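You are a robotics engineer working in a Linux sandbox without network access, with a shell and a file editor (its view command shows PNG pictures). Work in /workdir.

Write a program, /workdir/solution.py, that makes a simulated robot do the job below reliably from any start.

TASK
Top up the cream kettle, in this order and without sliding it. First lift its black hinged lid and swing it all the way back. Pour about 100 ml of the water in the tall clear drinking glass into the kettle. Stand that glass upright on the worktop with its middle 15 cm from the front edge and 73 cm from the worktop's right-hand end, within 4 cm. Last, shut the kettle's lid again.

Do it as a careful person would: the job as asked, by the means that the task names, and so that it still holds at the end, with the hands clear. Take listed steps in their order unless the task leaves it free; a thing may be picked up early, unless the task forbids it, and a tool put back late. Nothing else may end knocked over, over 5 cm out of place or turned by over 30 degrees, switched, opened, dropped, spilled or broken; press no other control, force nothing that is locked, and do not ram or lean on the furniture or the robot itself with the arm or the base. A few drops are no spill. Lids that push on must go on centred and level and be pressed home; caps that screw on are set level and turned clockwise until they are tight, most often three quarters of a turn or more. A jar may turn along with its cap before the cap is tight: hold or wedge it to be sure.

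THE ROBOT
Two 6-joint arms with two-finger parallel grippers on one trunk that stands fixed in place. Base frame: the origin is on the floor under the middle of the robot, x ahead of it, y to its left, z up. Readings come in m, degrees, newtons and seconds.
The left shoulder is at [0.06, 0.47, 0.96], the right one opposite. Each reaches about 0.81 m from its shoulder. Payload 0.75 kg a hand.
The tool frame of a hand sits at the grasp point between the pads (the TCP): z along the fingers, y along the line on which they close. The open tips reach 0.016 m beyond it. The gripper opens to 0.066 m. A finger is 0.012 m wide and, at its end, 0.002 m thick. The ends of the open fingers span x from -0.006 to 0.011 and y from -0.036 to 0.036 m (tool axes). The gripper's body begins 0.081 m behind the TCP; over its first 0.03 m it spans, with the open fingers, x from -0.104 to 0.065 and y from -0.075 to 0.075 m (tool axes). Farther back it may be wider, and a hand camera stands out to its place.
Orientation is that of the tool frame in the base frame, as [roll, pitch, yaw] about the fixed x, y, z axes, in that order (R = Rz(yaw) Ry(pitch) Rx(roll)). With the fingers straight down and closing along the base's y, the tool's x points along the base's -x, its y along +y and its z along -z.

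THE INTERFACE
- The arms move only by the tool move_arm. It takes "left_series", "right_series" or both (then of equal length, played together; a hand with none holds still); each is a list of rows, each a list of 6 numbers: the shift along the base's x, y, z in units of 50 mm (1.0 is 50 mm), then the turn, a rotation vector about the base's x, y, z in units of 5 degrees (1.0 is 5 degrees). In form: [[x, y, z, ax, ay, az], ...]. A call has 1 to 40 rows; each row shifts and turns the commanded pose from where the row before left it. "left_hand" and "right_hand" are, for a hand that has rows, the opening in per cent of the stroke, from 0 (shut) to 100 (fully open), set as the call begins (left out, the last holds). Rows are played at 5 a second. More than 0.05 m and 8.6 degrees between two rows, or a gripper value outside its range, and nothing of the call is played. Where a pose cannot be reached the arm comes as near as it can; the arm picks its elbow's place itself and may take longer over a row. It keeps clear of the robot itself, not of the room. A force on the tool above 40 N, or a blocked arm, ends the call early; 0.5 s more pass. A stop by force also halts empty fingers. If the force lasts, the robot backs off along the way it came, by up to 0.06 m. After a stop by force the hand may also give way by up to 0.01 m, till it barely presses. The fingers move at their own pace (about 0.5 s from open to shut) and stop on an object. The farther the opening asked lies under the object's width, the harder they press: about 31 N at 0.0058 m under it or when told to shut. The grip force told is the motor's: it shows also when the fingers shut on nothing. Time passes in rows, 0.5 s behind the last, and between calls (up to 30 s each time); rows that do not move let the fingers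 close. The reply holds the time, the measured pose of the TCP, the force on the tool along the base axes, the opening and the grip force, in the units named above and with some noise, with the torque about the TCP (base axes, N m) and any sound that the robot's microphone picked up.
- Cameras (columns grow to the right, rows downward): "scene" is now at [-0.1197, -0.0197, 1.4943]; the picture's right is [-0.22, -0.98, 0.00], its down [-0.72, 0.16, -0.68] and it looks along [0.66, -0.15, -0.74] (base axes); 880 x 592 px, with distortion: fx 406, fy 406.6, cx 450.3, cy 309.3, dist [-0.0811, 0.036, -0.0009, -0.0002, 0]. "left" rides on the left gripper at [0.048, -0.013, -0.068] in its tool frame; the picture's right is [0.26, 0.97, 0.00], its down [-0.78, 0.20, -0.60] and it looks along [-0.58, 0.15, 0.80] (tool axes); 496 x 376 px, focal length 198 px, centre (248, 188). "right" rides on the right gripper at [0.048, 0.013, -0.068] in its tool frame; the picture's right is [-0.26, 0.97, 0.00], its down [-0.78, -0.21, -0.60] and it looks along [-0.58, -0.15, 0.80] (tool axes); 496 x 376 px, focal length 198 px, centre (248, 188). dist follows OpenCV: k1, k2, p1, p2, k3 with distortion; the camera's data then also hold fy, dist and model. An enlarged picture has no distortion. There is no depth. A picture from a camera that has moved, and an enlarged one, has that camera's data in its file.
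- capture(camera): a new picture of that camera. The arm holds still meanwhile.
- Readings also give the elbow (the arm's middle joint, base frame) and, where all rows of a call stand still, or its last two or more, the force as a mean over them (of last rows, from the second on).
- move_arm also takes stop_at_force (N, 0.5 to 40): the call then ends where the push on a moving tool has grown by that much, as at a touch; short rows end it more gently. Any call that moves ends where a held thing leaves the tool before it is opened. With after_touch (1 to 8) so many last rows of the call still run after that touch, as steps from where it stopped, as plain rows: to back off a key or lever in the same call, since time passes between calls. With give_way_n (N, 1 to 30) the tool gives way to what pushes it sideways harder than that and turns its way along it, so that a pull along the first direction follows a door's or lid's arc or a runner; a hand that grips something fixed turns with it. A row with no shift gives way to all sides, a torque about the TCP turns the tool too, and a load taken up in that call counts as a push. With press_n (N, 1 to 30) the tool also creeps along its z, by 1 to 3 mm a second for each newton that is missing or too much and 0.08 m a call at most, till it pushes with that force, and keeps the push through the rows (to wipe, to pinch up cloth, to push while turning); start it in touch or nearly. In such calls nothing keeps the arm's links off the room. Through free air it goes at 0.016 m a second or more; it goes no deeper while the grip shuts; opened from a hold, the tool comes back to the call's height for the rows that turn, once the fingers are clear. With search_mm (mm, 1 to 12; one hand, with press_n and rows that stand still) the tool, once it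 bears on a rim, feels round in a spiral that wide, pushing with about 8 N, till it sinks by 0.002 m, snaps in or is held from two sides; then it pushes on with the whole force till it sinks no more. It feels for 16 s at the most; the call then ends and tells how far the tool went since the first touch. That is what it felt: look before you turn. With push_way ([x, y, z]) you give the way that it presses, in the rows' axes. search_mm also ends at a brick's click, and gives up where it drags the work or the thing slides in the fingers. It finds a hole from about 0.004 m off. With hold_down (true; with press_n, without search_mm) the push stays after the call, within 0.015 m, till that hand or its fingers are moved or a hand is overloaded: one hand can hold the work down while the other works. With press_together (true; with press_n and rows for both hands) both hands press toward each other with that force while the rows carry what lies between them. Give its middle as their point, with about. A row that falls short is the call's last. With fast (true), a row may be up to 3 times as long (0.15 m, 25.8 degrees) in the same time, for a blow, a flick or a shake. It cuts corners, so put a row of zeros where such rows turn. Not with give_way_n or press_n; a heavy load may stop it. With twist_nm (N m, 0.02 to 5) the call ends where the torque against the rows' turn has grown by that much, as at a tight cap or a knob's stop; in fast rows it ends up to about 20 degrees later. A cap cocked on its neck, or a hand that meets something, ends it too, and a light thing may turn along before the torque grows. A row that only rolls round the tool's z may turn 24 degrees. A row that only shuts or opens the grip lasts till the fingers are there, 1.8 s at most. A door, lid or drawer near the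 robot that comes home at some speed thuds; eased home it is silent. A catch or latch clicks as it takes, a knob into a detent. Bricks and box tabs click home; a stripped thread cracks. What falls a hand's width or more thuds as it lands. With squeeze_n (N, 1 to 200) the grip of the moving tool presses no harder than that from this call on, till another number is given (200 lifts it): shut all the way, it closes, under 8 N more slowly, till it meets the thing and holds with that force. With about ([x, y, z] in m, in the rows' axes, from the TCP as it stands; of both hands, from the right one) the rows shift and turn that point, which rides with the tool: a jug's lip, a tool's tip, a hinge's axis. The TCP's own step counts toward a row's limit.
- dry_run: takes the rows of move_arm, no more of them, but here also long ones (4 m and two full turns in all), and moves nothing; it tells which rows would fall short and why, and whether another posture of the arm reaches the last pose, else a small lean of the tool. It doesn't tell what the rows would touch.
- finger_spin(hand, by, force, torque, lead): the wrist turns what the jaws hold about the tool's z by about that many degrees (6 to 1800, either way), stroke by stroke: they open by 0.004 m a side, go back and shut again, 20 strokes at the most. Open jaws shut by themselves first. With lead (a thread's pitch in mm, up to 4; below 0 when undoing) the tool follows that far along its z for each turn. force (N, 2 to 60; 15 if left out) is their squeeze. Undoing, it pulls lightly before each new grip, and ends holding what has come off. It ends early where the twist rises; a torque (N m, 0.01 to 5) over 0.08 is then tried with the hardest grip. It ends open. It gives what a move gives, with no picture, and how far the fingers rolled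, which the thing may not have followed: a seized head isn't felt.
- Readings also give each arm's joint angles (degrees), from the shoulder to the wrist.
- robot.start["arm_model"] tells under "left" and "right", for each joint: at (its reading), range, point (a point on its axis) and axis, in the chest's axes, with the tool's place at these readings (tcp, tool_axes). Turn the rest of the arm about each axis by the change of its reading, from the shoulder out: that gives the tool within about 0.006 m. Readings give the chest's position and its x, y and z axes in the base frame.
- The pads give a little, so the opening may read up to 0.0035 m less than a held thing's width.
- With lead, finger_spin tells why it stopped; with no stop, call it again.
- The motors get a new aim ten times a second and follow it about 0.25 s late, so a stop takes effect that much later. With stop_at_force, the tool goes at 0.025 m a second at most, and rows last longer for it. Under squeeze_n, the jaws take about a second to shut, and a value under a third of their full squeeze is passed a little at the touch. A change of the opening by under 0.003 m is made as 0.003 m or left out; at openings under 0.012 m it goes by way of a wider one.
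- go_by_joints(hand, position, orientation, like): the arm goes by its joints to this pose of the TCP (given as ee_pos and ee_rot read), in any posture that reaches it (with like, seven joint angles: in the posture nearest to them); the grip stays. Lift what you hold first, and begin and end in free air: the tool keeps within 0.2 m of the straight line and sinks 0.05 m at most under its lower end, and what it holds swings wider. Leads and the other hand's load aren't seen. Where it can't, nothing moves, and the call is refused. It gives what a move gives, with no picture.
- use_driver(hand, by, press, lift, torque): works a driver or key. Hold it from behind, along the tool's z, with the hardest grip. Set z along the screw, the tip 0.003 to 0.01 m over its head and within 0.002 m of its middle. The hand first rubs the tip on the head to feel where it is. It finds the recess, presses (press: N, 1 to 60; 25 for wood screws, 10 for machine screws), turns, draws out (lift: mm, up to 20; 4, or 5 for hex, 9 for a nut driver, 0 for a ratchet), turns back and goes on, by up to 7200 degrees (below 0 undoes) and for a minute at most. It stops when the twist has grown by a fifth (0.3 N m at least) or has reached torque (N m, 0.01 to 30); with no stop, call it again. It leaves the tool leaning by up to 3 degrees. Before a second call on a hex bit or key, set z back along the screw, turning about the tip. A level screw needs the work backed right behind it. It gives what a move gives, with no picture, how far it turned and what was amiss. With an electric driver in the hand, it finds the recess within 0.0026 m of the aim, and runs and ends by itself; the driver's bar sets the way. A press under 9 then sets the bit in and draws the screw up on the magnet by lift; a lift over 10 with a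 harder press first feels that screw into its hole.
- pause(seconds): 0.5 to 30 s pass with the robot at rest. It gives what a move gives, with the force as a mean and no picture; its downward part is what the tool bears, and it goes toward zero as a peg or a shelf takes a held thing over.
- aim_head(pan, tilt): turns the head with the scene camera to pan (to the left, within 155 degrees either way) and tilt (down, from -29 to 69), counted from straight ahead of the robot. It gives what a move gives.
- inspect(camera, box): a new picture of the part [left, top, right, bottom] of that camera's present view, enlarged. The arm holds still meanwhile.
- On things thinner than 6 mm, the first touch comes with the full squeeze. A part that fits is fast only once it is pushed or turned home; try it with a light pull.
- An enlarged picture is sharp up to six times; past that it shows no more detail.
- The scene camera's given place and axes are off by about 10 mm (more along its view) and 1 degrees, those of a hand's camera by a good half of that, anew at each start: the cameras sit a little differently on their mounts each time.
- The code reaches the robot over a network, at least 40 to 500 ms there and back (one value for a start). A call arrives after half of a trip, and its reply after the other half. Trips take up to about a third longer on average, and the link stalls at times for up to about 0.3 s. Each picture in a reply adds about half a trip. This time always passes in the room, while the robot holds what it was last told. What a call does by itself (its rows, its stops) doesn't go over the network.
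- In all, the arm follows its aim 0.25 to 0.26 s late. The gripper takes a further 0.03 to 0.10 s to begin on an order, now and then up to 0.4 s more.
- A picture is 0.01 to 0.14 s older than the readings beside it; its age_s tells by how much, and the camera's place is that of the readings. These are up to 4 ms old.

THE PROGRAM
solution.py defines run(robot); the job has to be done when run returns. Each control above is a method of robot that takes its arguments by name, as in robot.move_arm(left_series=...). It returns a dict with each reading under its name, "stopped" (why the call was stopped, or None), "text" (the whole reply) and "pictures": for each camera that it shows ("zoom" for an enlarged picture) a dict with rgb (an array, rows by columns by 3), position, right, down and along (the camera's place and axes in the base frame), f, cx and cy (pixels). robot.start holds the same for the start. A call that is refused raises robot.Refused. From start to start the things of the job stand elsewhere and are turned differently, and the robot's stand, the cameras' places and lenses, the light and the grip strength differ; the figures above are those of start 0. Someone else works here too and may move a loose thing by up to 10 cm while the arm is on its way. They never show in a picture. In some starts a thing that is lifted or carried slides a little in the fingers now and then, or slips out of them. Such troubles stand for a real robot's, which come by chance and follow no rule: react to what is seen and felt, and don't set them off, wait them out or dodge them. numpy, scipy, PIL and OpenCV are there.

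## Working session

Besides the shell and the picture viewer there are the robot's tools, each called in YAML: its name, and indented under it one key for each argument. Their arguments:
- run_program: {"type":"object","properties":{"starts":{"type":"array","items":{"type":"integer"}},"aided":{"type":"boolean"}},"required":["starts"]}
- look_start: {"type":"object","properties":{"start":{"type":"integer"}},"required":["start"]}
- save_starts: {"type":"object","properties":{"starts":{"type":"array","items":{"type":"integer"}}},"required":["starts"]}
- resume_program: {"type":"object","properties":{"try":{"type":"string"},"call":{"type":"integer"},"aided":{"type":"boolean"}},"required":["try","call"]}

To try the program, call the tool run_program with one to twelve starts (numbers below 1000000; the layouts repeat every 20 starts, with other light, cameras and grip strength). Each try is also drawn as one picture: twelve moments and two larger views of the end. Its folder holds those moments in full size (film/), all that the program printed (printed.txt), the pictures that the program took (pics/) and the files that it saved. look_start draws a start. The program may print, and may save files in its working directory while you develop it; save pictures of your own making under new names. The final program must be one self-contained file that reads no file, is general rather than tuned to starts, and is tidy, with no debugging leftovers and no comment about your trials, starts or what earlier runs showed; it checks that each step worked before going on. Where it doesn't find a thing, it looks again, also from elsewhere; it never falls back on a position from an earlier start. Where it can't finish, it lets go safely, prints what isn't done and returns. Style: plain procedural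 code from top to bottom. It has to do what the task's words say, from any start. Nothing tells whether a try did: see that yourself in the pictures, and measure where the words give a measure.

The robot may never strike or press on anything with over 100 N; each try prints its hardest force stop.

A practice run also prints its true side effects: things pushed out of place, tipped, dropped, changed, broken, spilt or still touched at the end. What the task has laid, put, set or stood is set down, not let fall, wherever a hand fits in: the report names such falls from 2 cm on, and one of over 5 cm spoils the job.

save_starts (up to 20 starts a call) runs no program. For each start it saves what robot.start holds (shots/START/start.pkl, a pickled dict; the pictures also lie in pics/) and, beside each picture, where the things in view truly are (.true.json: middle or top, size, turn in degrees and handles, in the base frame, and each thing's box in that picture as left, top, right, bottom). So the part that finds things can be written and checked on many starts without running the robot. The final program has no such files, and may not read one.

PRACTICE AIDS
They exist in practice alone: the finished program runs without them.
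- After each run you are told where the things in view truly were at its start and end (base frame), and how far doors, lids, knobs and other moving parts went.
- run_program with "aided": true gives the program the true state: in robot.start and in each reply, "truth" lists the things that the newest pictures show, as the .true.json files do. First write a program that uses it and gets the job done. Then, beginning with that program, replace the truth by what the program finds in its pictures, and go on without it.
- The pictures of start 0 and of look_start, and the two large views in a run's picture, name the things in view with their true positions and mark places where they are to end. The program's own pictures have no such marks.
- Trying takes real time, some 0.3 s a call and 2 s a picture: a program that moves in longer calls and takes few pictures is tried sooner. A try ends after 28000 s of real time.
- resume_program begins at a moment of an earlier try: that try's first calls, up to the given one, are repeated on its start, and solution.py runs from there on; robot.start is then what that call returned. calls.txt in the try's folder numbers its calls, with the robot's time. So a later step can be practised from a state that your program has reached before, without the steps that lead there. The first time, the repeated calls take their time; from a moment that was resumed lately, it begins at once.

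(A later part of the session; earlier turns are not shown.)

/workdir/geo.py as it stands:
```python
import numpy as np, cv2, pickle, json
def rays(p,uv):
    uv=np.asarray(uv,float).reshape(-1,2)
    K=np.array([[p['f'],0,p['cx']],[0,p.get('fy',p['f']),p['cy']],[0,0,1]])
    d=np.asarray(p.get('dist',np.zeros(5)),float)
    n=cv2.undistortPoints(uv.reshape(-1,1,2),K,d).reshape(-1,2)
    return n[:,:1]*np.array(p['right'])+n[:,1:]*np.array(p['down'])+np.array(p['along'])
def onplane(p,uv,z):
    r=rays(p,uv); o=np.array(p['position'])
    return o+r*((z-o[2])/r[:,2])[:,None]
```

run_program:
  starts: [1]
  aided: true

```text
start 1: the program crashed; ended at 0 s after 0 calls; force stops 0; side effects: none; picture: runs/002_start1/film.png
truly, at the start (base frame, m): kettle lid middle [0.432, -0.031, 1.109], turned to -0.0 degrees (shut 0.0, open 82.0); tall glass middle [0.346, -0.356, 0.985], turned 45.0 degrees; kettle middle [0.441, -0.058, 1.008], turned -70.0 degrees; deep worktop top [0.62, 0.12, 0.91], turned -90.0 degrees; dirty teaspoon middle [0.55, 0.34, 0.917], turned -78.0 degrees; dirty cereal bowl middle [0.652, 0.482, 0.95], turned -90.0 degrees; kettle switch middle [0.358, -0.113, 0.932], turned to -0.0 degrees (shut 0.0, open 14.0); dirty side plate middle [0.655, 0.485, 0.92], turned -50.0 degrees; dish towel middle [0.645, -0.372, 0.914], its own corners [[0.511, -0.21, 0.913], [0.521, -0.544, 0.913], [0.779, -0.533, 0.913], [0.767, -0.199, 0.914]], 99% lying open; cutlery drawer middle [0.443, 0.534, 0.748], slid to 0.0 (shut 0.0, open 0.4); dirty mug middle [0.665, 0.325, 0.957], turned -140.0 degrees
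truly, at the end (base frame, m): kettle lid middle [0.432, -0.031, 1.109], turned to -0.0 degrees (shut 0.0, open 82.0); tall glass middle [0.346, -0.356, 0.985], turned 45.0 degrees; kettle middle [0.441, -0.058, 1.008], turned -70.0 degrees; deep worktop top [0.62, 0.12, 0.91], turned -90.0 degrees; dirty teaspoon middle [0.55, 0.34, 0.917], turned -78.0 degrees; dirty cereal bowl middle [0.652, 0.482, 0.95], turned -90.0 degrees; kettle switch middle [0.358, -0.113, 0.932], turned to -0.0 degrees (shut 0.0, open 14.0); dirty side plate middle [0.655, 0.485, 0.92], turned -50.0 degrees; dish towel middle [0.645, -0.372, 0.914], its own corners [[0.511, -0.21, 0.913], [0.521, -0.544, 0.913], [0.779, -0.533, 0.913], [0.767, -0.199, 0.914]], 99% lying open; cutlery drawer middle [0.443, 0.534, 0.748], slid to 0.0 (shut 0.0, open 0.4); dirty mug middle [0.665, 0.325, 0.957], turned -140.0 degrees
truly, parts that move: kettle lid turns from 0 (shut) to 82 (open) degrees: -0 at the start, -0 to -0 on the way, -0 at the end; kettle switch turns from 0 (shut) to 14 (open) degrees: -0 at the start, -0 to -0 on the way, -0 at the end; cutlery drawer slides from 0 (shut) to 400 (open) mm: 0 at the start, 0 to 0 on the way, 0 at the end
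{'name': 'kettle lid', 'centre': [0.432, -0.031, 1.109], 'handles': [[0.426, -0.016, 1.132]], 'moves': 'turns', 'axis': [0.94, 0.34, 0.0], 'pivot': [0.451, -0.086, 1.109], 'now': -0.0, 'shut_open': [0.0, 82.0]}
Traceback (most recent call last):
  File "solution.py", line 7, in run
    b=t['box']; cx=(b[0]+b[2])/2; cy=(b[1]+b[3])/2; h=max(b[2]-b[0],b[3]-b[1])*0.65
      ~^^^^^^^
KeyError: 'box'
```

```bash
cd /workdir && cat > solution.py <<'EOF'
import numpy as np
def proj(p,X):
    d=np.array(X)-p['position']; z=d@p['along']; x=d@p['right']/z; y=d@p['down']/z
    r2=x*x+y*y; k=p.get('dist',np.zeros(5)); s=1+k[0]*r2+k[1]*r2*r2
    return p['cx']+p['f']*x*s,p['cy']+p['f']*y*s,z
def run(robot):
    s=robot.start
    p=s['pictures']['scene']
    for t in s['truth']:
        if t['name'] in('kettle lid','tall glass','kettle'):
            cx,cy,z=proj(p,t['centre']); h={'kettle lid':0.09,'tall glass':0.09,'kettle':0.15}[t['name']]*p['f']/z
            r=robot.inspect(camera='scene',box=[int(cx-h),int(cy-h),int(cx+h),int(cy+h)])
            print(r['text']); 
            for c,q in r['pictures'].items(): print(c,{a:(b if a!='rgb' else b.shape) for a,b in q.items()})
    r=robot.move_arm(right_series=[[0,0,0.5,0,0,0]])
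    print(r['text']); print(r.keys(), r['pictures'].keys())
    r=robot.dry_run(right_series=[[10,0,0.5,0,0,0]])
    print(r['text']); print(r.keys())
    print([a for a in dir(robot) if not a.startswith('_')])
EOF
```

```text
(no output)
```

run_program:
  starts: [1]
  aided: true

```text
start 1: the program ran to its end; ended at 2 s after 5 calls; force stops 0; side effects: none; picture: runs/003_start1/film.png
truly, at the start (base frame, m): kettle lid middle [0.432, -0.031, 1.109], turned to -0.0 degrees (shut 0.0, open 82.0); tall glass middle [0.346, -0.356, 0.985], turned 45.0 degrees; kettle middle [0.441, -0.058, 1.008], turned -70.0 degrees; deep worktop top [0.62, 0.12, 0.91], turned -90.0 degrees; dirty teaspoon middle [0.55, 0.34, 0.917], turned -78.0 degrees; dirty cereal bowl middle [0.652, 0.482, 0.95], turned -90.0 degrees; kettle switch middle [0.358, -0.113, 0.932], turned to -0.0 degrees (shut 0.0, open 14.0); dirty side plate middle [0.655, 0.485, 0.92], turned -50.0 degrees; dish towel middle [0.645, -0.372, 0.914], its own corners [[0.511, -0.21, 0.913], [0.521, -0.544, 0.913], [0.779, -0.533, 0.913], [0.767, -0.199, 0.914]], 99% lying open; cutlery drawer middle [0.443, 0.534, 0.748], slid to 0.0 (shut 0.0, open 0.4); dirty mug middle [0.665, 0.325, 0.957], turned -140.0 degrees
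truly, at the end (base frame, m): kettle lid middle [0.432, -0.031, 1.109], turned to -0.0 degrees (shut 0.0, open 82.0); tall glass middle [0.346, -0.356, 0.985], turned 45.0 degrees; kettle middle [0.441, -0.058, 1.008], turned -70.0 degrees; deep worktop top [0.62, 0.12, 0.91], turned -90.0 degrees; dirty teaspoon middle [0.55, 0.34, 0.917], turned -78.0 degrees; dirty cereal bowl middle [0.652, 0.482, 0.95], turned -90.0 degrees; dirty side plate middle [0.655, 0.485, 0.92], turned -50.0 degrees; cutlery drawer middle [0.443, 0.534, 0.748], slid to 0.0 (shut 0.0, open 0.4); kettle switch middle [0.358, -0.113, 0.932], turned to -0.0 degrees (shut 0.0, open 14.0); dirty mug middle [0.665, 0.325, 0.957], turned -140.0 degrees; dish towel middle [0.645, -0.372, 0.914], its own corners [[0.511, -0.21, 0.913], [0.521, -0.544, 0.913], [0.779, -0.533, 0.913], [0.767, -0.199, 0.914]], 99% lying open
truly, parts that move: kettle lid turns from 0 (shut) to 82 (open) degrees: -0 at the start, -0 to -0 on the way, -0 at the end; kettle switch turns from 0 (shut) to 14 (open) degrees: -0 at the start, -0 to -0 on the way, -0 at the end; cutlery drawer slides from 0 (shut) to 400 (open) mm: 0 at the start, 0 to 0 on the way, 0 at the end
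4.11 times; it has an f, cx and cy of its own
zoom {'position': array([-0.1247, -0.0337,  1.4937]), 'right': array([-0.3784, -0.9257,  0.    ]), 'down': array([-0.6874,  0.281 , -0.6698]), 'along': array([ 0.62  , -0.2534, -0.7426]), 'f': 2007.2, 'cx': 1126.1, 'cy': 695.1, 'age_s': 0.131, 'rgb': (587, 880, 3)}
4.98 times; it has an f, cx and cy of its own
zoom {'position': array([-0.1247, -0.0337,  1.4937]), 'right': array([-0.3784, -0.9257,  0.    ]), 'down': array([-0.6874,  0.281 , -0.6698]), 'along': array([ 0.62  , -0.2534, -0.7426]), 'f': 2427.5, 'cx': 52.4, 'cy': 533.0, 'age_s': 0.139, 'rgb': (587, 880, 3)}
2.82 times; it has an f, cx and cy of its own
zoom {'position': array([-0.1247, -0.0337,  1.4937]), 'right': array([-0.3784, -0.9257,  0.    ]), 'down': array([-0.6874,  0.281 , -0.6698]), 'along': array([ 0.62  , -0.2534, -0.7426]), 'f': 1375.8, 'cx': 814.9, 'cy': 432.4, 'age_s': 0.134, 'rgb': (587, 880, 3)}
clock: 1.9
left_ee_pos: [0.3003, 0.4702, 1.1584]
left_ee_rot: [179.9, -0.3, -179.8]
left_ft_force: [-2.4, -0.8, -1.4]
left_ft_torque: [0.1, -0.3, 0.07]
left_gripper_width: 0.0661
left_grasp_force: 0.0
left_joint angles: [0.0, -19.3, 0.0, 90.8, -0.1, 108.9, 0.1]
left_elbow: [0.0169, 0.4699, 1.2631]
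right_ee_pos: [0.2985, -0.4698, 1.181]
right_ee_rot: [179.9, -0.2, 179.7]
right_ft_force: [-9.7, -0.9, -12.4]
right_ft_torque: [0.02, -0.35, 0.06]
right_gripper_width: 0.0661
right_grasp_force: 0.1
right_joint angles: [-0.1, -18.1, 0.0, 85.1, 0.1, 113.3, 0.2]
right_elbow: [0.023, -0.4698, 1.2639]
right joints allow a turn about the tool's z of: [170.0, -170.0]
chest position: [0.0001, 0.0001, 0.9598]
chest axes: [[1.0, 0.0, 0.0], [0.0, 1.0, 0.0], [0.0, 0.0, 1.0]]
head pan, tilt: [-22.2, 48.0]
dict_keys(['stopped', 'text', 'clock', 'left_ee_pos', 'left_ee_rot', 'left_ft_force', 'left_ft_torque', 'left_gripper_width', 'left_grasp_force', 'left_joint angles', 'left_elbow', 'right_ee_pos', 'right_ee_rot', 'right_ft_force', 'right_ft_torque', 'right_gripper_width', 'right_grasp_force', 'right_joint angles', 'right_elbow', "right joints allow a turn about the tool's z of", 'chest position', 'chest axes', 'head pan, tilt', 'truth', 'pictures']) dict_keys([])
right hand would fall short: row 1 (row 1: joint 5 at its end (1 is at the shoulder); short by 0.329 m and 0.0 degrees; no clear posture reaches the last pose from here)
dict_keys(['stopped', 'text', 'right hand would fall short', 'truth', 'pictures'])
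['Refused', 'start']
```

```bash
cd /workdir && ls -R runs/003_start1 && cat runs/003_start1/calls.txt && python3 -c "
from PIL import Image
import glob
fs=sorted(glob.glob('runs/003_start1/pics/*zoom*.png'))
W=Image.new('RGB',(1760,1174))
for i,f in enumerate(fs): W.paste(Image.open(f),((i%2)*880,(i//2)*587))
W.save('pics/z.png')"
```

```text
runs/003_start1:
calls.txt
film
film.png
pics
printed.txt
solution.py

runs/003_start1/film:
00_0s.png
01_0s.png
02_0s.png
03_0s.png
04_0s.png
05_0s.png
06_2s.png
07_2s.png
08_2s.png
09_2s.png
10_2s.png
11_2s.png

runs/003_start1/pics:
000_left.json
000_left.png
000_right.json
000_right.png
000_scene.json
000_scene.png
001_zoom.json
001_zoom.png
002_zoom.json
002_zoom.png
003_zoom.json
003_zoom.png
1 0.2 s inspect
2 0.5 s inspect
3 0.9 s inspect
4 1.9 s move_arm
5 2.1 s dry_run
```

View /workdir/pics/z.png

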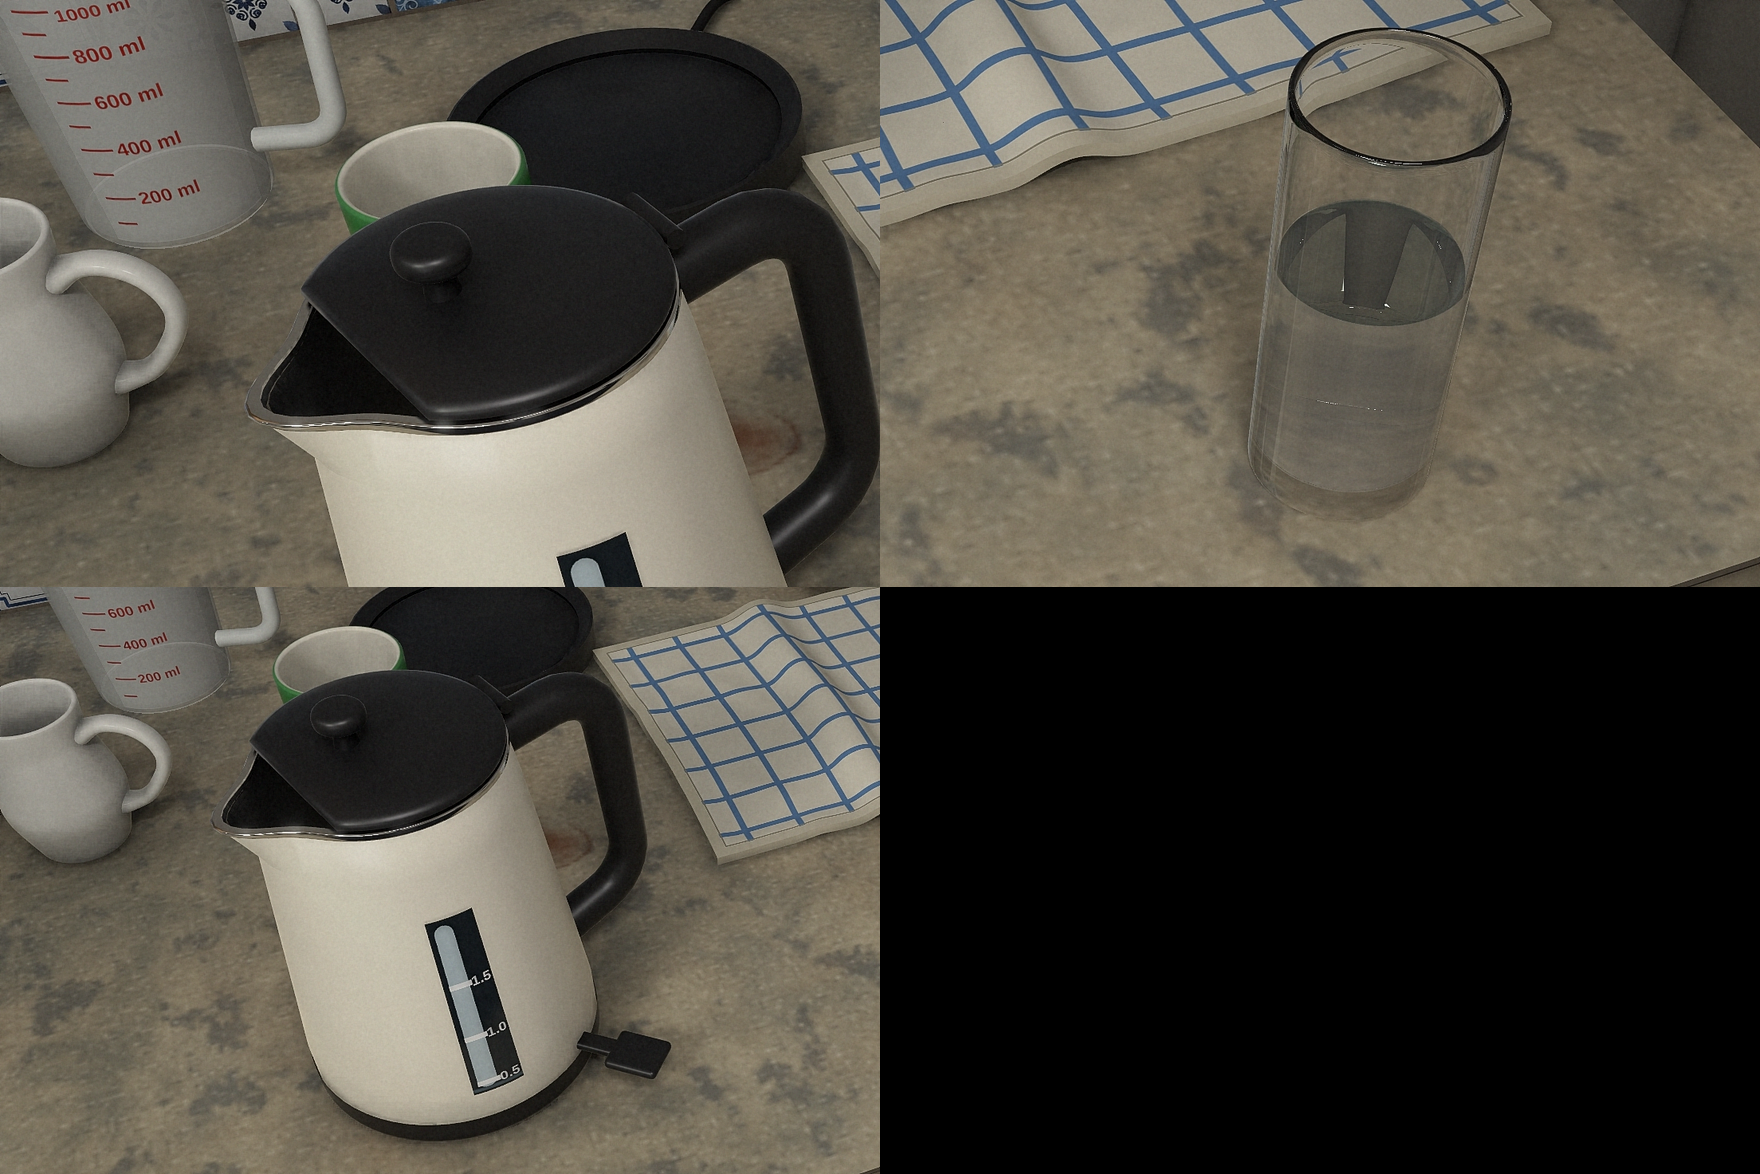

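```bash
cd /workdir && cat >> geo.py <<'EOF'
from PIL import Image
def load(path):
    p=json.load(open(path+'.json'))
    for k in ('position','right','down','along','dist'):
        if k in p: p[k]=np.array(p[k],float)
    p['rgb']=np.array(Image.open(path+'.png').convert('RGB'))
    return p
def proj(p,X):
    d=np.asarray(X,float)-p['position']; z=d@p['along']; x=d@p['right']/z; y=d@p['down']/z
    if 'dist' in p:
        k=p['dist']; r2=x*x+y*y; s=1+k[0]*r2+k[1]*r2*r2+k[4]*r2**3
        x,y=x*s+2*k[2]*x*y+k[3]*(r2+2*x*x), y*s+k[2]*(r2+2*y*y)+2*k[3]*x*y
    return np.stack([p['cx']+p['f']*x,p['cy']+p.get('fy',p['f'])*y],-1)
def circ(c,r,n=90):
    a=np.linspace(0,2*np.pi,n); return np.array(c)+r*np.stack([np.cos(a),np.sin(a),0*a],1)
def draw(im,uv,col=(255,0,0),s=1):
    cv2.polylines(im,[np.round(((uv+0.5)*s-0.5)*16).astype(np.int32)],False,col,1,cv2.LINE_AA,4)
EOF
python3 -c "
from geo import *
p=load('runs/003_start1/pics/002_zoom')
im=cv2.resize(p['rgb'][:,300:700],None,fx=2,fy=2,interpolation=cv2.INTER_CUBIC)
im=np.clip(im*1.6,0,255).astype(np.uint8)
Image.fromarray(im).save('pics/z.png')
R=onplane(p,[[408,92],[632,106],[500,28],[525,167],[440,50],[600,55],[440,140],[600,152]],1.06)
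A=np.c_[2*R[:,:2],np.ones(len(R))]; s=np.linalg.lstsq(A,(R[:,:2]**2).sum(1),rcond=None)[0]; print(s[:2],np.sqrt(s[2]+s[0]**2+s[1]**2))
R=onplane(p,[[368,455],[380,487],[420,512],[470,520],[520,505],[546,475]],.91)
A=np.c_[2*R[:,:2],np.ones(len(R))]; s=np.linalg.lstsq(A,(R[:,:2]**2).sum(1),rcond=None)[0]; print(s[:2],np.sqrt(s[2]+s[0]**2+s[1]**2))
"

```

```text
[ 0.34286073 -0.3701568 ] 0.03177760287056753
[ 0.34443765 -0.37085036] 0.029894009950075434
```

View /workdir/pics/z.png

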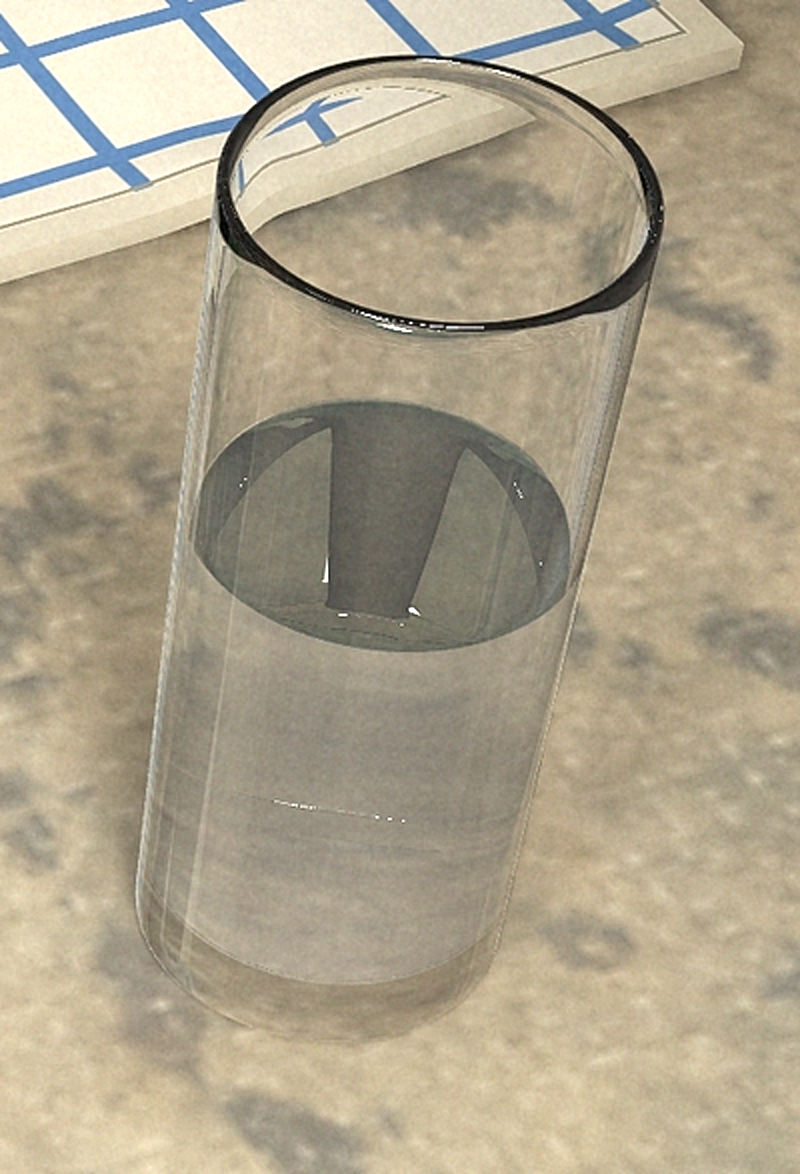

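```bash
mkdir -p /workdir/dev && cd /workdir
cat > dev/base.py <<'EOF'
import numpy as np, cv2
from scipy.spatial.transform import Rotation as Rot
UP=np.array([0,0,1.0])
SH={'left':np.array([0.06,0.47,0.96]),'right':np.array([0.06,-0.47,0.96])}
L1,L2,L3,BEND=0.3059,0.300,0.1998,np.radians(11.25)
LO=np.radians([-175,-104,2,-175,-105,-175]); HI=np.radians([175,70,178,175,126,175])
def rv(v): return Rot.from_rotvec(v).as_matrix()
def Rx(a): return rv([a,0,0])
def Ry(a): return rv([0,a,0])
def Rz(a): return rv([0,0,a])
def unit(v): v=np.asarray(v,float); return v/np.linalg.norm(v)
R0=np.diag([1.,1,1])
def fk(hand,q):
    m=-1 if hand=='left' else 1
    A=Rz(m*q[0]); e=SH[hand]+A@Ry(q[1]+BEND)@UP*L1
    B=A@Ry(q[1]+q[2]); w=e+B@UP*L2
    R=B@Rz(m*q[3])@Ry(q[4])@Rz(m*q[5])
    return w+R[:,2]*L3,R,e,w
def ik(hand,p,R):
    m=-1 if hand=='left' else 1
    w=p-R[:,2]*L3-SH[hand]; d=np.linalg.norm(w)
    if d>L1+L2-1e-4 or d<0.02: return []
    q1=np.arctan2(w[1],w[0])
    a=np.arctan2(np.hypot(w[0],w[1]),w[2])-np.arccos((L1**2+d*d-L2**2)/(2*L1*d))
    b=np.pi-np.arccos((L1**2+L2**2-d*d)/(2*L1*L2))
    q2=a-BEND; q3=b+BEND
    W=(Rz(q1)@Ry(q2+q3)).T@R
    out=[]
    for s in(1,-1):
        q5=s*np.arccos(np.clip(W[2,2],-1,1)); q4=np.arctan2(s*W[1,2],s*W[0,2]); q6=np.arctan2(s*W[2,1],-s*W[2,0])
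        out.append(np.array([m*q1,q2,q3,m*q4,q5,m*q6]))
    return out
def margin(q): return np.degrees(min((q-LO).min(),(HI-q).min()))
def toolR(az,pitch,roll=0):
    return Rz(np.radians(az))@Ry(np.radians(90+pitch))@Rz(np.radians(roll))
def pose(r,h): return np.array(r[h+'_ee_pos']),Rot.from_euler('xyz',r[h+'_ee_rot'],degrees=True).as_matrix()
def joints(r,h): return np.radians(np.delete(r[h+'_joint angles'],2))
def ang(A,B): return np.degrees(Rot.from_matrix(A@B.T).as_rotvec())
class Bot:
    def __init__(s,robot):
        s.r=robot; s.last=robot.start
        s.cmd={h:pose(robot.start,h) for h in SH}
    def rows(s,h,wps,v=0.03,w=5):
        p,R=s.cmd[h]; out=[]
        for p2,R2 in wps:
            d=p2-p; a=ang(R2,R); n=int(max(1,np.ceil(np.linalg.norm(d)/v),np.ceil(np.linalg.norm(a)/w)))
            out+=[list(np.r_[d/n/0.05,a/n/5])]*n; p,R=p2,R2
        s.cmd[h]=(p,R); return out
    def move(s,h,wps,v=0.03,w=5,grip=None,**k):
        rows=s.rows(h,wps,v,w)
        for i in range(0,len(rows),40):
            a={h+'_series':[[float(x) for x in r] for r in rows[i:i+40]]}
            if grip is not None: a[h+'_hand']=grip
            s.last=s.r.move_arm(**a,**k)
            if s.last['stopped']: print('STOP',s.last['stopped']); break
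        return s.last
    def jgo(s,h,p,R,like=None):
        k={}
        if like is not None: k['like']=[float(x) for x in np.insert(np.degrees(like),2,0)]
        s.last=s.r.go_by_joints(hand=h,position=[float(x) for x in p],orientation=[float(x) for x in Rot.from_matrix(R).as_euler('xyz',degrees=True)],**k)
        s.cmd[h]=(p,R)
        if s.last['stopped']: print('STOP',s.last['stopped'])
        return s.last
    def show(s,h,tag=''):
        p,R=pose(s.last,h); c,C=s.cmd[h]
        print(tag,'t',s.last['clock'],'p',p.round(4),'err mm',((p-c)*1000).round(1),'deg',ang(R,C).round(1),'q',np.degrees(joints(s.last,h)).round(0),'F',s.last[h+'_ft_force'],'w',s.last[h+'_gripper_width'],s.last[h+'_grasp_force'],[l for l in s.last['text'].split('\n') if 'sound' in l or 'heard' in l])
    def zoom(s,X,half,cam='scene'):
        p=s.r.capture(camera=cam)['pictures'][cam] if cam!='scene' else s.scene
        d=np.array(X)-p['position']; z=d@p['along']; x=d@p['right']/z; y=d@p['down']/z
        r2=x*x+y*y; k=p.get('dist',np.zeros(5)); g=1+k[0]*r2+k[1]*r2*r2
        cx,cy=p['cx']+p['f']*x*g,p['cy']+p['f']*y*g; h=half*p['f']/z
        H,W=p['rgb'].shape[:2]
        return s.r.inspect(camera=cam,box=[int(max(0,cx-h)),int(max(0,cy-h)),int(min(W,cx+h)),int(min(H,cy+h))])
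def truth(r,name):
    for t in r['truth']:
        if t['name']==name: return t
EOF
cat > dev/mk.sh <<'EOF'
#!/bin/bash
cat /workdir/dev/base.py /workdir/dev/$1.py > /workdir/solution.py
EOF
chmod +x dev/mk.sh
cat > dev/sheet.py <<'EOF'
import sys,glob
from PIL import Image, ImageDraw
# usage: sheet.py cols width files...
cols=int(sys.argv[1]); w=int(sys.argv[2]); fs=sys.argv[3:]
ims=[Image.open(f).convert('RGB') for f in fs]
ims=[im.resize((w,int(im.height*w/im.width)),Image.LANCZOS) for im in ims]
h=max(im.height for im in ims)
W=Image.new('RGB',(cols*w,h*((len(ims)+cols-1)//cols)))
for i,im in enumerate(ims):
    ImageDraw.Draw(im).text((3,3),'/'.join(fs[i].split('/')[-3::2]),fill=(255,255,0))
    W.paste(im,((i%cols)*w,(i//cols)*h))
W.save('/workdir/pics/z.png')
EOF
cd dev && python3 -c "
from base import *
import pickle
d=pickle.load(open('../shots/0/start.pkl','rb'))
for h in SH:
    q=joints(d,h); p,R,e,w=fk(h,q); P,RR=pose(d,h); print(p-P,ang(R,RR),e,[np.degrees(x).round(1) for x in ik(h,P,RR)])
print(toolR(0,90).round(2))
"
cat > e1.py <<'EOF'
def run(robot):
    b=Bot(robot); b.scene=robot.start['pictures']['scene']; h='right'
    np.set_printoptions(suppress=True,linewidth=200)
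    b.move(h,[b.cmd[h]]*2); b.show(h,'still')
    p=np.array([0.30,-0.2,1.25]); R=toolR(60,20)
    print([np.degrees(q).round(0) for q in ik(h,p,R)])
    b.jgo(h,p,R,ik(h,p,R)[0]); b.show(h,'jgo'); print(b.last['text'])
    for i in range(3):
        b.move(h,[b.cmd[h]]*2); b.show(h,'still')
    for d in ([0.002,0,0],[0.002,0,0],[0.002,0,0],[0.002,0,0],[-0.002,0,0],[-0.002,0,0],[-0.002,0,0],[-0.002,0,0],[0,0,.005],[0,0,.005],[0,0,.005],[0,0,-.005],[0,0,-.005],[0,0,-.005]):
        b.move(h,[(b.cmd[h][0]+d,R)]); b.show(h,str(d))
    for az,pi,ro in((80,0,0),(80,0,-55),(80,0,-125),(80,0,55)):
        R=toolR(az,pi,ro); b.move(h,[(p,R)]); b.show(h,str((az,pi,ro)))
        b.zoom(p-R[:,2]*0.09,0.12)
        robot.capture(camera=h)
    b.move(h,[(p,R)]*3,grip=0); b.show(h,'shut'); b.zoom(p-R[:,2]*0.09,0.12); robot.capture(camera=h)
EOF
./mk.sh e1
```

```text
[ 0.00015938 -0.00020956 -0.00014011] [ 0.00371365 -0.00036788 -0.03225785] [0.01769138 0.46992616 1.26296004] [array([-2.000e-01, -1.920e+01,  9.080e+01,  1.000e-01,  1.088e+02,
       -2.000e-01]), array([  -0.2,  -19.2,   90.8, -179.9, -108.8,  179.8])]
[ 9.31887867e-05  1.79736177e-04 -4.36952185e-05] [ 1.39625100e-03 -1.21845916e-06  9.99951261e-02] [ 0.01769138 -0.46992616  1.26296004] [array([-1.000e-01, -1.920e+01,  9.070e+01, -0.000e+00,  1.089e+02,
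       -1.000e-01]), array([-1.000e-01, -1.920e+01,  9.070e+01,  1.800e+02, -1.089e+02,
        1.799e+02])]
[[-1.  0.  0.]
 [ 0.  1.  0.]
 [-0.  0. -1.]]
```

run_program:
  starts: [2]
  aided: true

```text
start 2: the program ran to its end; ended at 31 s after 34 calls; force stops 0; side effects: none; picture: runs/004_start2/film.png
truly, at the start (base frame, m): kettle lid middle [0.423, 0.02, 1.109], turned to -0.0 degrees (shut 0.0, open 82.0); tall glass middle [0.411, -0.327, 0.985], turned -132.0 degrees; kettle middle [0.449, 0.008, 1.008], turned -24.0 degrees; deep worktop top [0.62, 0.17, 0.91], turned -90.0 degrees; dirty teaspoon middle [0.55, 0.39, 0.917], turned -78.0 degrees; dirty cereal bowl middle [0.652, 0.532, 0.95], turned -90.0 degrees; dirty side plate middle [0.655, 0.535, 0.92], turned -50.0 degrees; dirty mug middle [0.665, 0.375, 0.957], turned -140.0 degrees; dish towel middle [0.645, -0.322, 0.914], its own corners [[0.511, -0.16, 0.913], [0.521, -0.494, 0.913], [0.779, -0.483, 0.913], [0.767, -0.149, 0.914]], 99% lying open; cutlery drawer middle [0.443, 0.584, 0.748], slid to 0.0 (shut 0.0, open 0.4)
truly, at the end (base frame, m): kettle lid middle [0.423, 0.02, 1.109], turned to -0.0 degrees (shut 0.0, open 82.0); tall glass middle [0.411, -0.327, 0.985], turned -132.0 degrees; kettle middle [0.449, 0.008, 1.008], turned -24.0 degrees; deep worktop top [0.62, 0.17, 0.91], turned -90.0 degrees; kettle switch middle [0.432, -0.09, 0.932], turned to -0.0 degrees (shut 0.0, open 14.0); dirty teaspoon middle [0.55, 0.39, 0.917], turned -78.0 degrees; dirty cereal bowl middle [0.652, 0.532, 0.95], turned -90.0 degrees; dirty side plate middle [0.655, 0.535, 0.92], turned -50.0 degrees; dirty mug middle [0.665, 0.375, 0.957],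 turned -140.0 degrees; cutlery drawer middle [0.443, 0.584, 0.748], slid to 0.0 (shut 0.0, open 0.4)
truly, parts that move: kettle lid turns from 0 (shut) to 82 (open) degrees: -0 at the start, -0 to -0 on the way, -0 at the end; cutlery drawer slides from 0 (shut) to 400 (open) mm: 0 at the start, 0 to 0 on the way, 0 at the end; kettle switch turns from 0 (shut) to 14 (open) degrees: -0 at the start, -0 to -0 on the way, -0 at the end
1.6, -7.5] w 0.066 0.1 []
[-0.002, 0, 0] t 10.7 p [ 0.3073 -0.2     1.2431] err mm [ 1.3  0.  -6.9] deg [-0.8  0.8 -0.1] q [ 35. -31. 108.  36.  42. -38.] F [-0.8, -3.6, -6.5] w 0.066 0.1 []
[-0.002, 0, 0] t 11.6 p [ 0.3063 -0.1992  1.2429] err mm [ 2.3  0.8 -7.1] deg [-1.   0.9 -0. ] q [ 36. -31. 108.  36.  42. -37.] F [1.3, -2.3, -1.5] w 0.066 0.0 []
[-0.002, 0, 0] t 12.4 p [ 0.3056 -0.1983  1.2425] err mm [ 3.6  1.7 -7.5] deg [-1.1  0.9  0.2] q [ 36. -31. 108.  35.  42. -37.] F [6.8, 0.6, 6.0] w 0.066 0.1 []
[-0.002, 0, 0] t 13.3 p [ 0.304  -0.1972  1.2418] err mm [ 4.   2.8 -8.2] deg [-1.1  1.1  0. ] q [ 36. -31. 108.  34.  42. -36.] F [8.3, 3.1, 6.5] w 0.066 0.0 []
[0, 0, 0.005] t 14.1 p [ 0.3042 -0.1977  1.2423] err mm [  4.2   2.3 -12.7] deg [-1.2  1.3 -0.1] q [ 36. -31. 108.  34.  42. -35.] F [0.4, -0.7, -7.7] w 0.066 0.1 []
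[0, 0, 0.005] t 15.0 p [ 0.3031 -0.1983  1.2474] err mm [  3.1   1.7 -12.6] deg [-1.2  1.1  0. ] q [ 36. -31. 107.  34.  43. -35.] F [-0.4, -1.0, -8.0] w 0.066 0.2 []
[0, 0, 0.005] t 15.9 p [ 0.3016 -0.1987  1.255 ] err mm [  1.6   1.3 -10. ] deg [-1.   0.9  0.2] q [ 36. -31. 106.  33.  44. -34.] F [-4.5, -1.0, -7.5] w 0.066 0.1 []
[0, 0, -0.005] t 16.9 p [ 0.3021 -0.1987  1.2555] err mm [ 2.1  1.3 -4.5] deg [-0.9  0.7  0.1] q [ 36. -31. 106.  33.  43. -34.] F [3.3, 2.3, 7.5] w 0.066 0.0 []
[0, 0, -0.005] t 17.7 p [ 0.3027 -0.198   1.249 ] err mm [ 2.7  2.  -6. ] deg [-1.1  0.9  0.3] q [ 36. -31. 107.  34.  43. -35.] F [5.0, 5.3, 8.2] w 0.066 0.0 []
[0, 0, -0.005] t 18.6 p [ 0.3032 -0.1969  1.2421] err mm [ 3.2  3.1 -7.9] deg [-1.2  1.1  0.2] q [ 36. -31. 108.  34.  42. -36.] F [6.7, 5.7, 8.1] w 0.066 0.1 []
(80, 0, 0) t 20.4 p [ 0.2996 -0.1996  1.2481] err mm [-0.4  0.4 -1.9] deg [-0.8 -0.1 -0.3] q [ 20. -27. 118.  90.  60. -91.] F [-0.8, 2.1, 4.7] w 0.066 0.1 []
(80, 0, -55) t 24.0 p [ 0.3007 -0.1997  1.2455] err mm [ 0.7  0.3 -4.5] deg [-0.6  0.5  0.1] q [  20.  -27.  118.   90.   60. -146.] F [0.4, 2.3, 3.1] w 0.066 0.0 []
(80, 0, -125) t 26.7 p [ 0.3009 -0.1999  1.2451] err mm [ 0.9  0.1 -4.9] deg [ 5.7 39.7 -0.4] q [  20.  -27.  118.   89.   60. -175.] F [-5.5, -0.2, -6.8] w 0.066 0.1 []
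(80, 0, 55) t 28.1 p [ 0.301  -0.2     1.2457] err mm [ 1.   0.  -4.3] deg [ -25.  -138.3    1.8] q [  20.  -27.  117.   89.   60. -176.] F [-4.7, -0.7, -6.3] w 0.066 0.1 []
shut t 30.2 p [ 0.3007 -0.1998  1.2461] err mm [ 0.7  0.2 -3.9] deg [ -25.1 -138.5    2.1] q [  20.  -27.  117.   88.   60. -176.] F [-2.7, -0.4, -3.7] w 0.0 23.1 []
```

```bash
cd /workdir && head -c 3000 runs/004_start2/printed.txt; ls runs/004_start2/pics/*.png; python3 dev/sheet.py 3 660 $(ls runs/004_start2/pics/*zoom.png | head -3) $(ls runs/004_start2/pics/*right.png | sed -n '2,3p;6p')
```

```text
still t 1.1 p [ 0.3004 -0.4698  1.1586] err mm [-0.1  0.   0. ] deg [0. 0. 0.] q [  0. -19.  91.   0. 109.   0.] F [-0.3, -0.3, -1.4] w 0.066 0.0 []
[array([ 36., -32., 108.,  35.,  41., -36.]), array([  36.,  -32.,  108., -145.,  -41.,  144.])]
jgo t 3.2 p [ 0.3054 -0.198   1.2414] err mm [ 5.4  2.  -8.6] deg [-1.4  1.  -0. ] q [ 36. -31. 108.  34.  42. -36.] F [7.0, 2.8, 8.0] w 0.066 0.0 []
clock: 3.2
left_ee_pos: [0.3002, 0.4705, 1.1579]
left_ee_rot: [-180.0, -0.5, -180.0]
left_ft_force: [-0.6, -1.4, -1.3]
left_ft_torque: [0.0, -0.21, 0.05]
left_gripper_width: 0.066
left_grasp_force: 0.0
left_joint angles: [-0.1, -19.3, 0.0, 90.8, 0.0, 108.9, -0.2]
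left_elbow: [0.0171, 0.4703, 1.2629]
right_ee_pos: [0.3054, -0.198, 1.2414]
right_ee_rot: [179.6, 68.3, -120.4]
right_ft_force: [7.0, 2.8, 8.0]
right_ft_torque: [-0.24, 0.16, 0.16]
right_gripper_width: 0.066
right_grasp_force: 0.0
right_joint angles: [36.0, -31.0, 0.0, 108.0, 34.5, 42.0, -36.3]
right_elbow: [-0.0239, -0.5311, 1.2482]
chest position: [0.0001, -0.0001, 0.9601]
chest axes: [[1.0, 0.0, 0.0], [0.0, 1.0, 0.0], [0.0, 0.0, 1.0]]
head pan, tilt: [-6.2, 34.7]
still t 4.3 p [ 0.3046 -0.1972  1.2417] err mm [ 4.6  2.8 -8.3] deg [-1.2  1.1  0.1] q [ 36. -31. 108.  34.  42. -36.] F [8.4, 2.9, 6.0] w 0.066 0.1 []
still t 5.3 p [ 0.3045 -0.1973  1.2416] err mm [ 4.5  2.7 -8.4] deg [-1.2  1.1  0.1] q [ 36. -31. 108.  34.  42. -36.] F [7.7, 2.3, 5.9] w 0.066 0.0 []
still t 6.4 p [ 0.3044 -0.1973  1.2415] err mm [ 4.4  2.7 -8.5] deg [-1.2  1.1  0.1] q [ 36. -31. 108.  34.  42. -36.] F [6.7, 3.0, 5.8] w 0.066 0.1 []
[0.002, 0, 0] t 7.3 p [ 0.3044 -0.1973  1.2418] err mm [ 2.4  2.7 -8.2] deg [-1.2  1.   0.1] q [ 36. -31. 108.  35.  42. -36.] F [2.4, 4.7, 2.4] w 0.066 0.1 []
[0.002, 0, 0] t 8.2 p [ 0.3057 -0.1984  1.2424] err mm [ 1.7  1.6 -7.6] deg [-0.9  0.8  0.1] q [ 36. -31. 108.  35.  42. -37.] F [-0.2, 2.6, 0.4] w 0.066 0.1 []
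[0.002, 0, 0] t 9.0 p [ 0.3066 -0.199   1.2427] err mm [ 0.6  1.  -7.3] deg [-0.9  0.8  0. ] q [ 35. -31. 108.  36.  42. -37.] F [-3.4, 1.1, -6.4] w 0.066 0.1 []
[0.002, 0, 0] t 9.9 p [ 0.3075 -0.2001  1.2435] err mm [-0.5 -0.1 -6.5] deg [-0.8  0.6  0.1] q [ 35. -31. 108.  36.  42. -38.] F [-7.8, -1.6, -7.5] w 0.066 0.1 []
[-0.002, 0, 0] t 10.7 p [ 0.3073 -0.2     1.2431] err mm [ 1.3  0.  -6.9] deg [-0.8  0.8 -0.1] q [ 35. -31. 108.  36.  42. -38.] F [-0.8, -3.6, -6.5] w 0.066 0.1 []
[-0.002, 0, 0] t 11.6 p [ 0.3063 -0.1992  1.2429] err mm [ 2.3  0.8 -7.1] deg [-1.   0.9 -0. ] q [ 36. -31. 108.  36.  42. -37.] F [1.3, -2.3, -1.5] w 0.066 0.0 []
[-0.002, 0, 0] t 12.4 p [ 0.3056 -0.1983  1.2425] err mm [ 3.6  1.7 -7.5] deg [-1.1  0.9  0.2] q [ 36. -31. 108.  35.  42. -37.] F [6.8, 0.6, 6.0] w 0.066 0.1 []
[-0.002, 0, 0] t 13.3 p [ 0.304  -0.1972  1.2418] err mm [ 4.   2.8 -8.2] deg [-1.1  1.1  0. ] q [ 36. -31. 108.  34.  42. -36.] F [8.3, 3.1, 6.5] w 0.066 0.0 []
[0, 0, 0.005] t 14.1 p [ 0.3042 -0.1977  1.2423] err mm [  4.2   2.3 -12.7] deg [-1.2  1.3 -0.1] q [ 36. -31. 108.runs/004_start2/pics/000_left.png
runs/004_start2/pics/000_right.png
runs/004_start2/pics/000_scene.png
runs/004_start2/pics/024_zoom.png
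runs/004_start2/pics/025_right.png
runs/004_start2/pics/028_zoom.png
runs/004_start2/pics/029_right.png
runs/004_start2/pics/031_zoom.png
runs/004_start2/pics/032_right.png
runs/004_start2/pics/034_zoom.png
runs/004_start2/pics/035_right.png
runs/004_start2/pics/038_zoom.png
runs/004_start2/pics/039_right.png
```

View /workdir/pics/z.png

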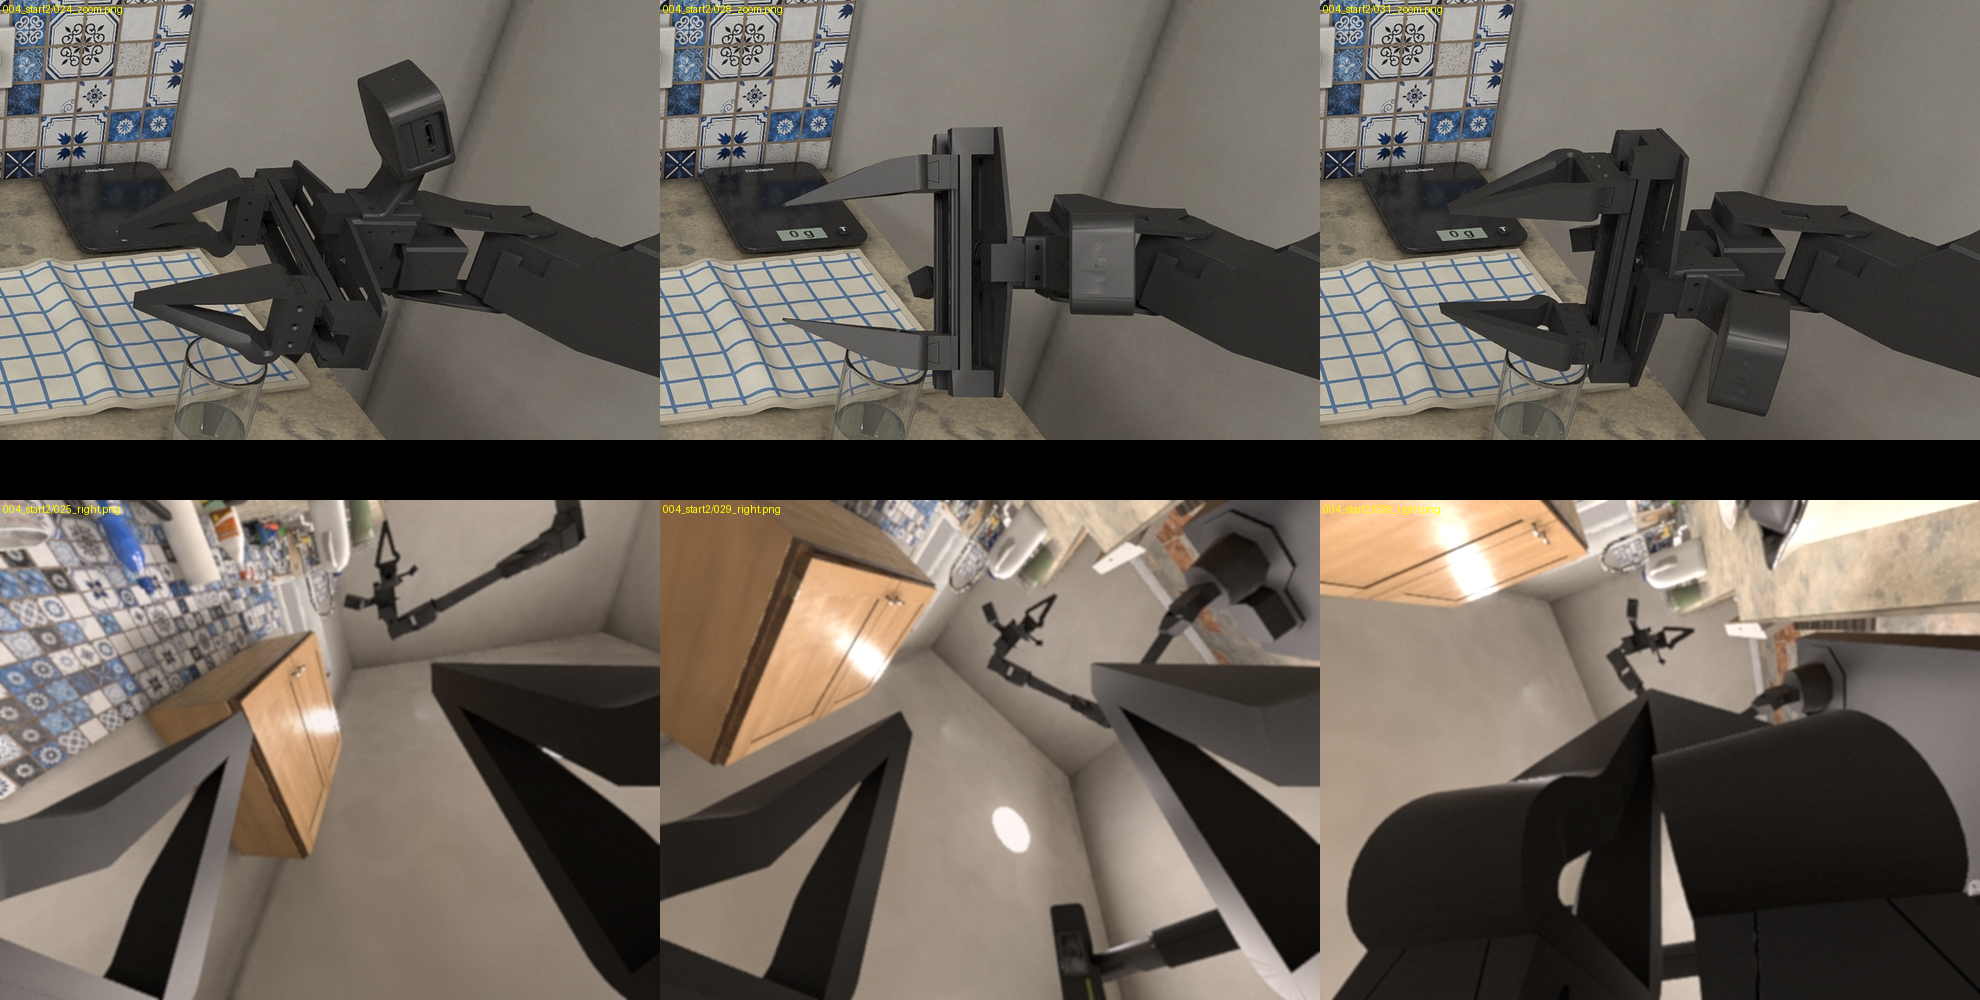

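```bash
cd /workdir && cat > dev/ov.py <<'EOF'
import sys; sys.path[:0]=['/workdir','/workdir/dev']
from geo import *; from base import *
def handpose(c,hand='right'):
    s=1 if hand=='right' else -1
    r=unit([-0.2588*s,0.9659,0]); a=unit([-0.577,-0.1546*s,0.802]); d=np.cross(a,r)
    R=np.stack([c['right'],c['down'],c['along']],1)@np.stack([r,d,a],0)
    return c['position']-R@np.array([0.048,0.013*s,-0.068]),R
if __name__=='__main__':
    ims=[]
    for a,b in(('024','025'),('028','029')):
        p=load(f'runs/004_start2/pics/{a}_zoom'); c=load(f'runs/004_start2/pics/{b}_right')
        P,R=handpose(c); im=np.clip(p['rgb']*1.8,0,255).astype(np.uint8)
        def L(pts,col): draw(im,proj(p,P+np.array(pts)@R.T),col)
        for y in(-.035,.035): L([[-.025,y,-.06],[-.006,y,.016],[.011,y,.016],[.035,y,-.06],[-.025,y,-.06]],(255,0,0))
        for z in(-.081,-.111): L([[-.035,-.075,z],[.035,-.075,z],[.035,.075,z],[-.035,.075,z],[-.035,-.075,z]],(0,255,0))
        L([[0,0,0],[0,0,-.2]],(0,255,255)); L([[0.048,0.013,-.068],[0.048,0.013,-.09]],(255,255,0))
        for y in(-.022,.022): L([[-.104,y,-.10],[-.104,y,-.14],[-.06,y,-.14],[-.06,y,-.10],[-.104,y,-.10]],(255,0,255))
        ims.append(im)
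    Image.fromarray(np.hstack(ims)).save('pics/z.png')
EOF
python3 dev/ov.py
```

```text
(no output)
```

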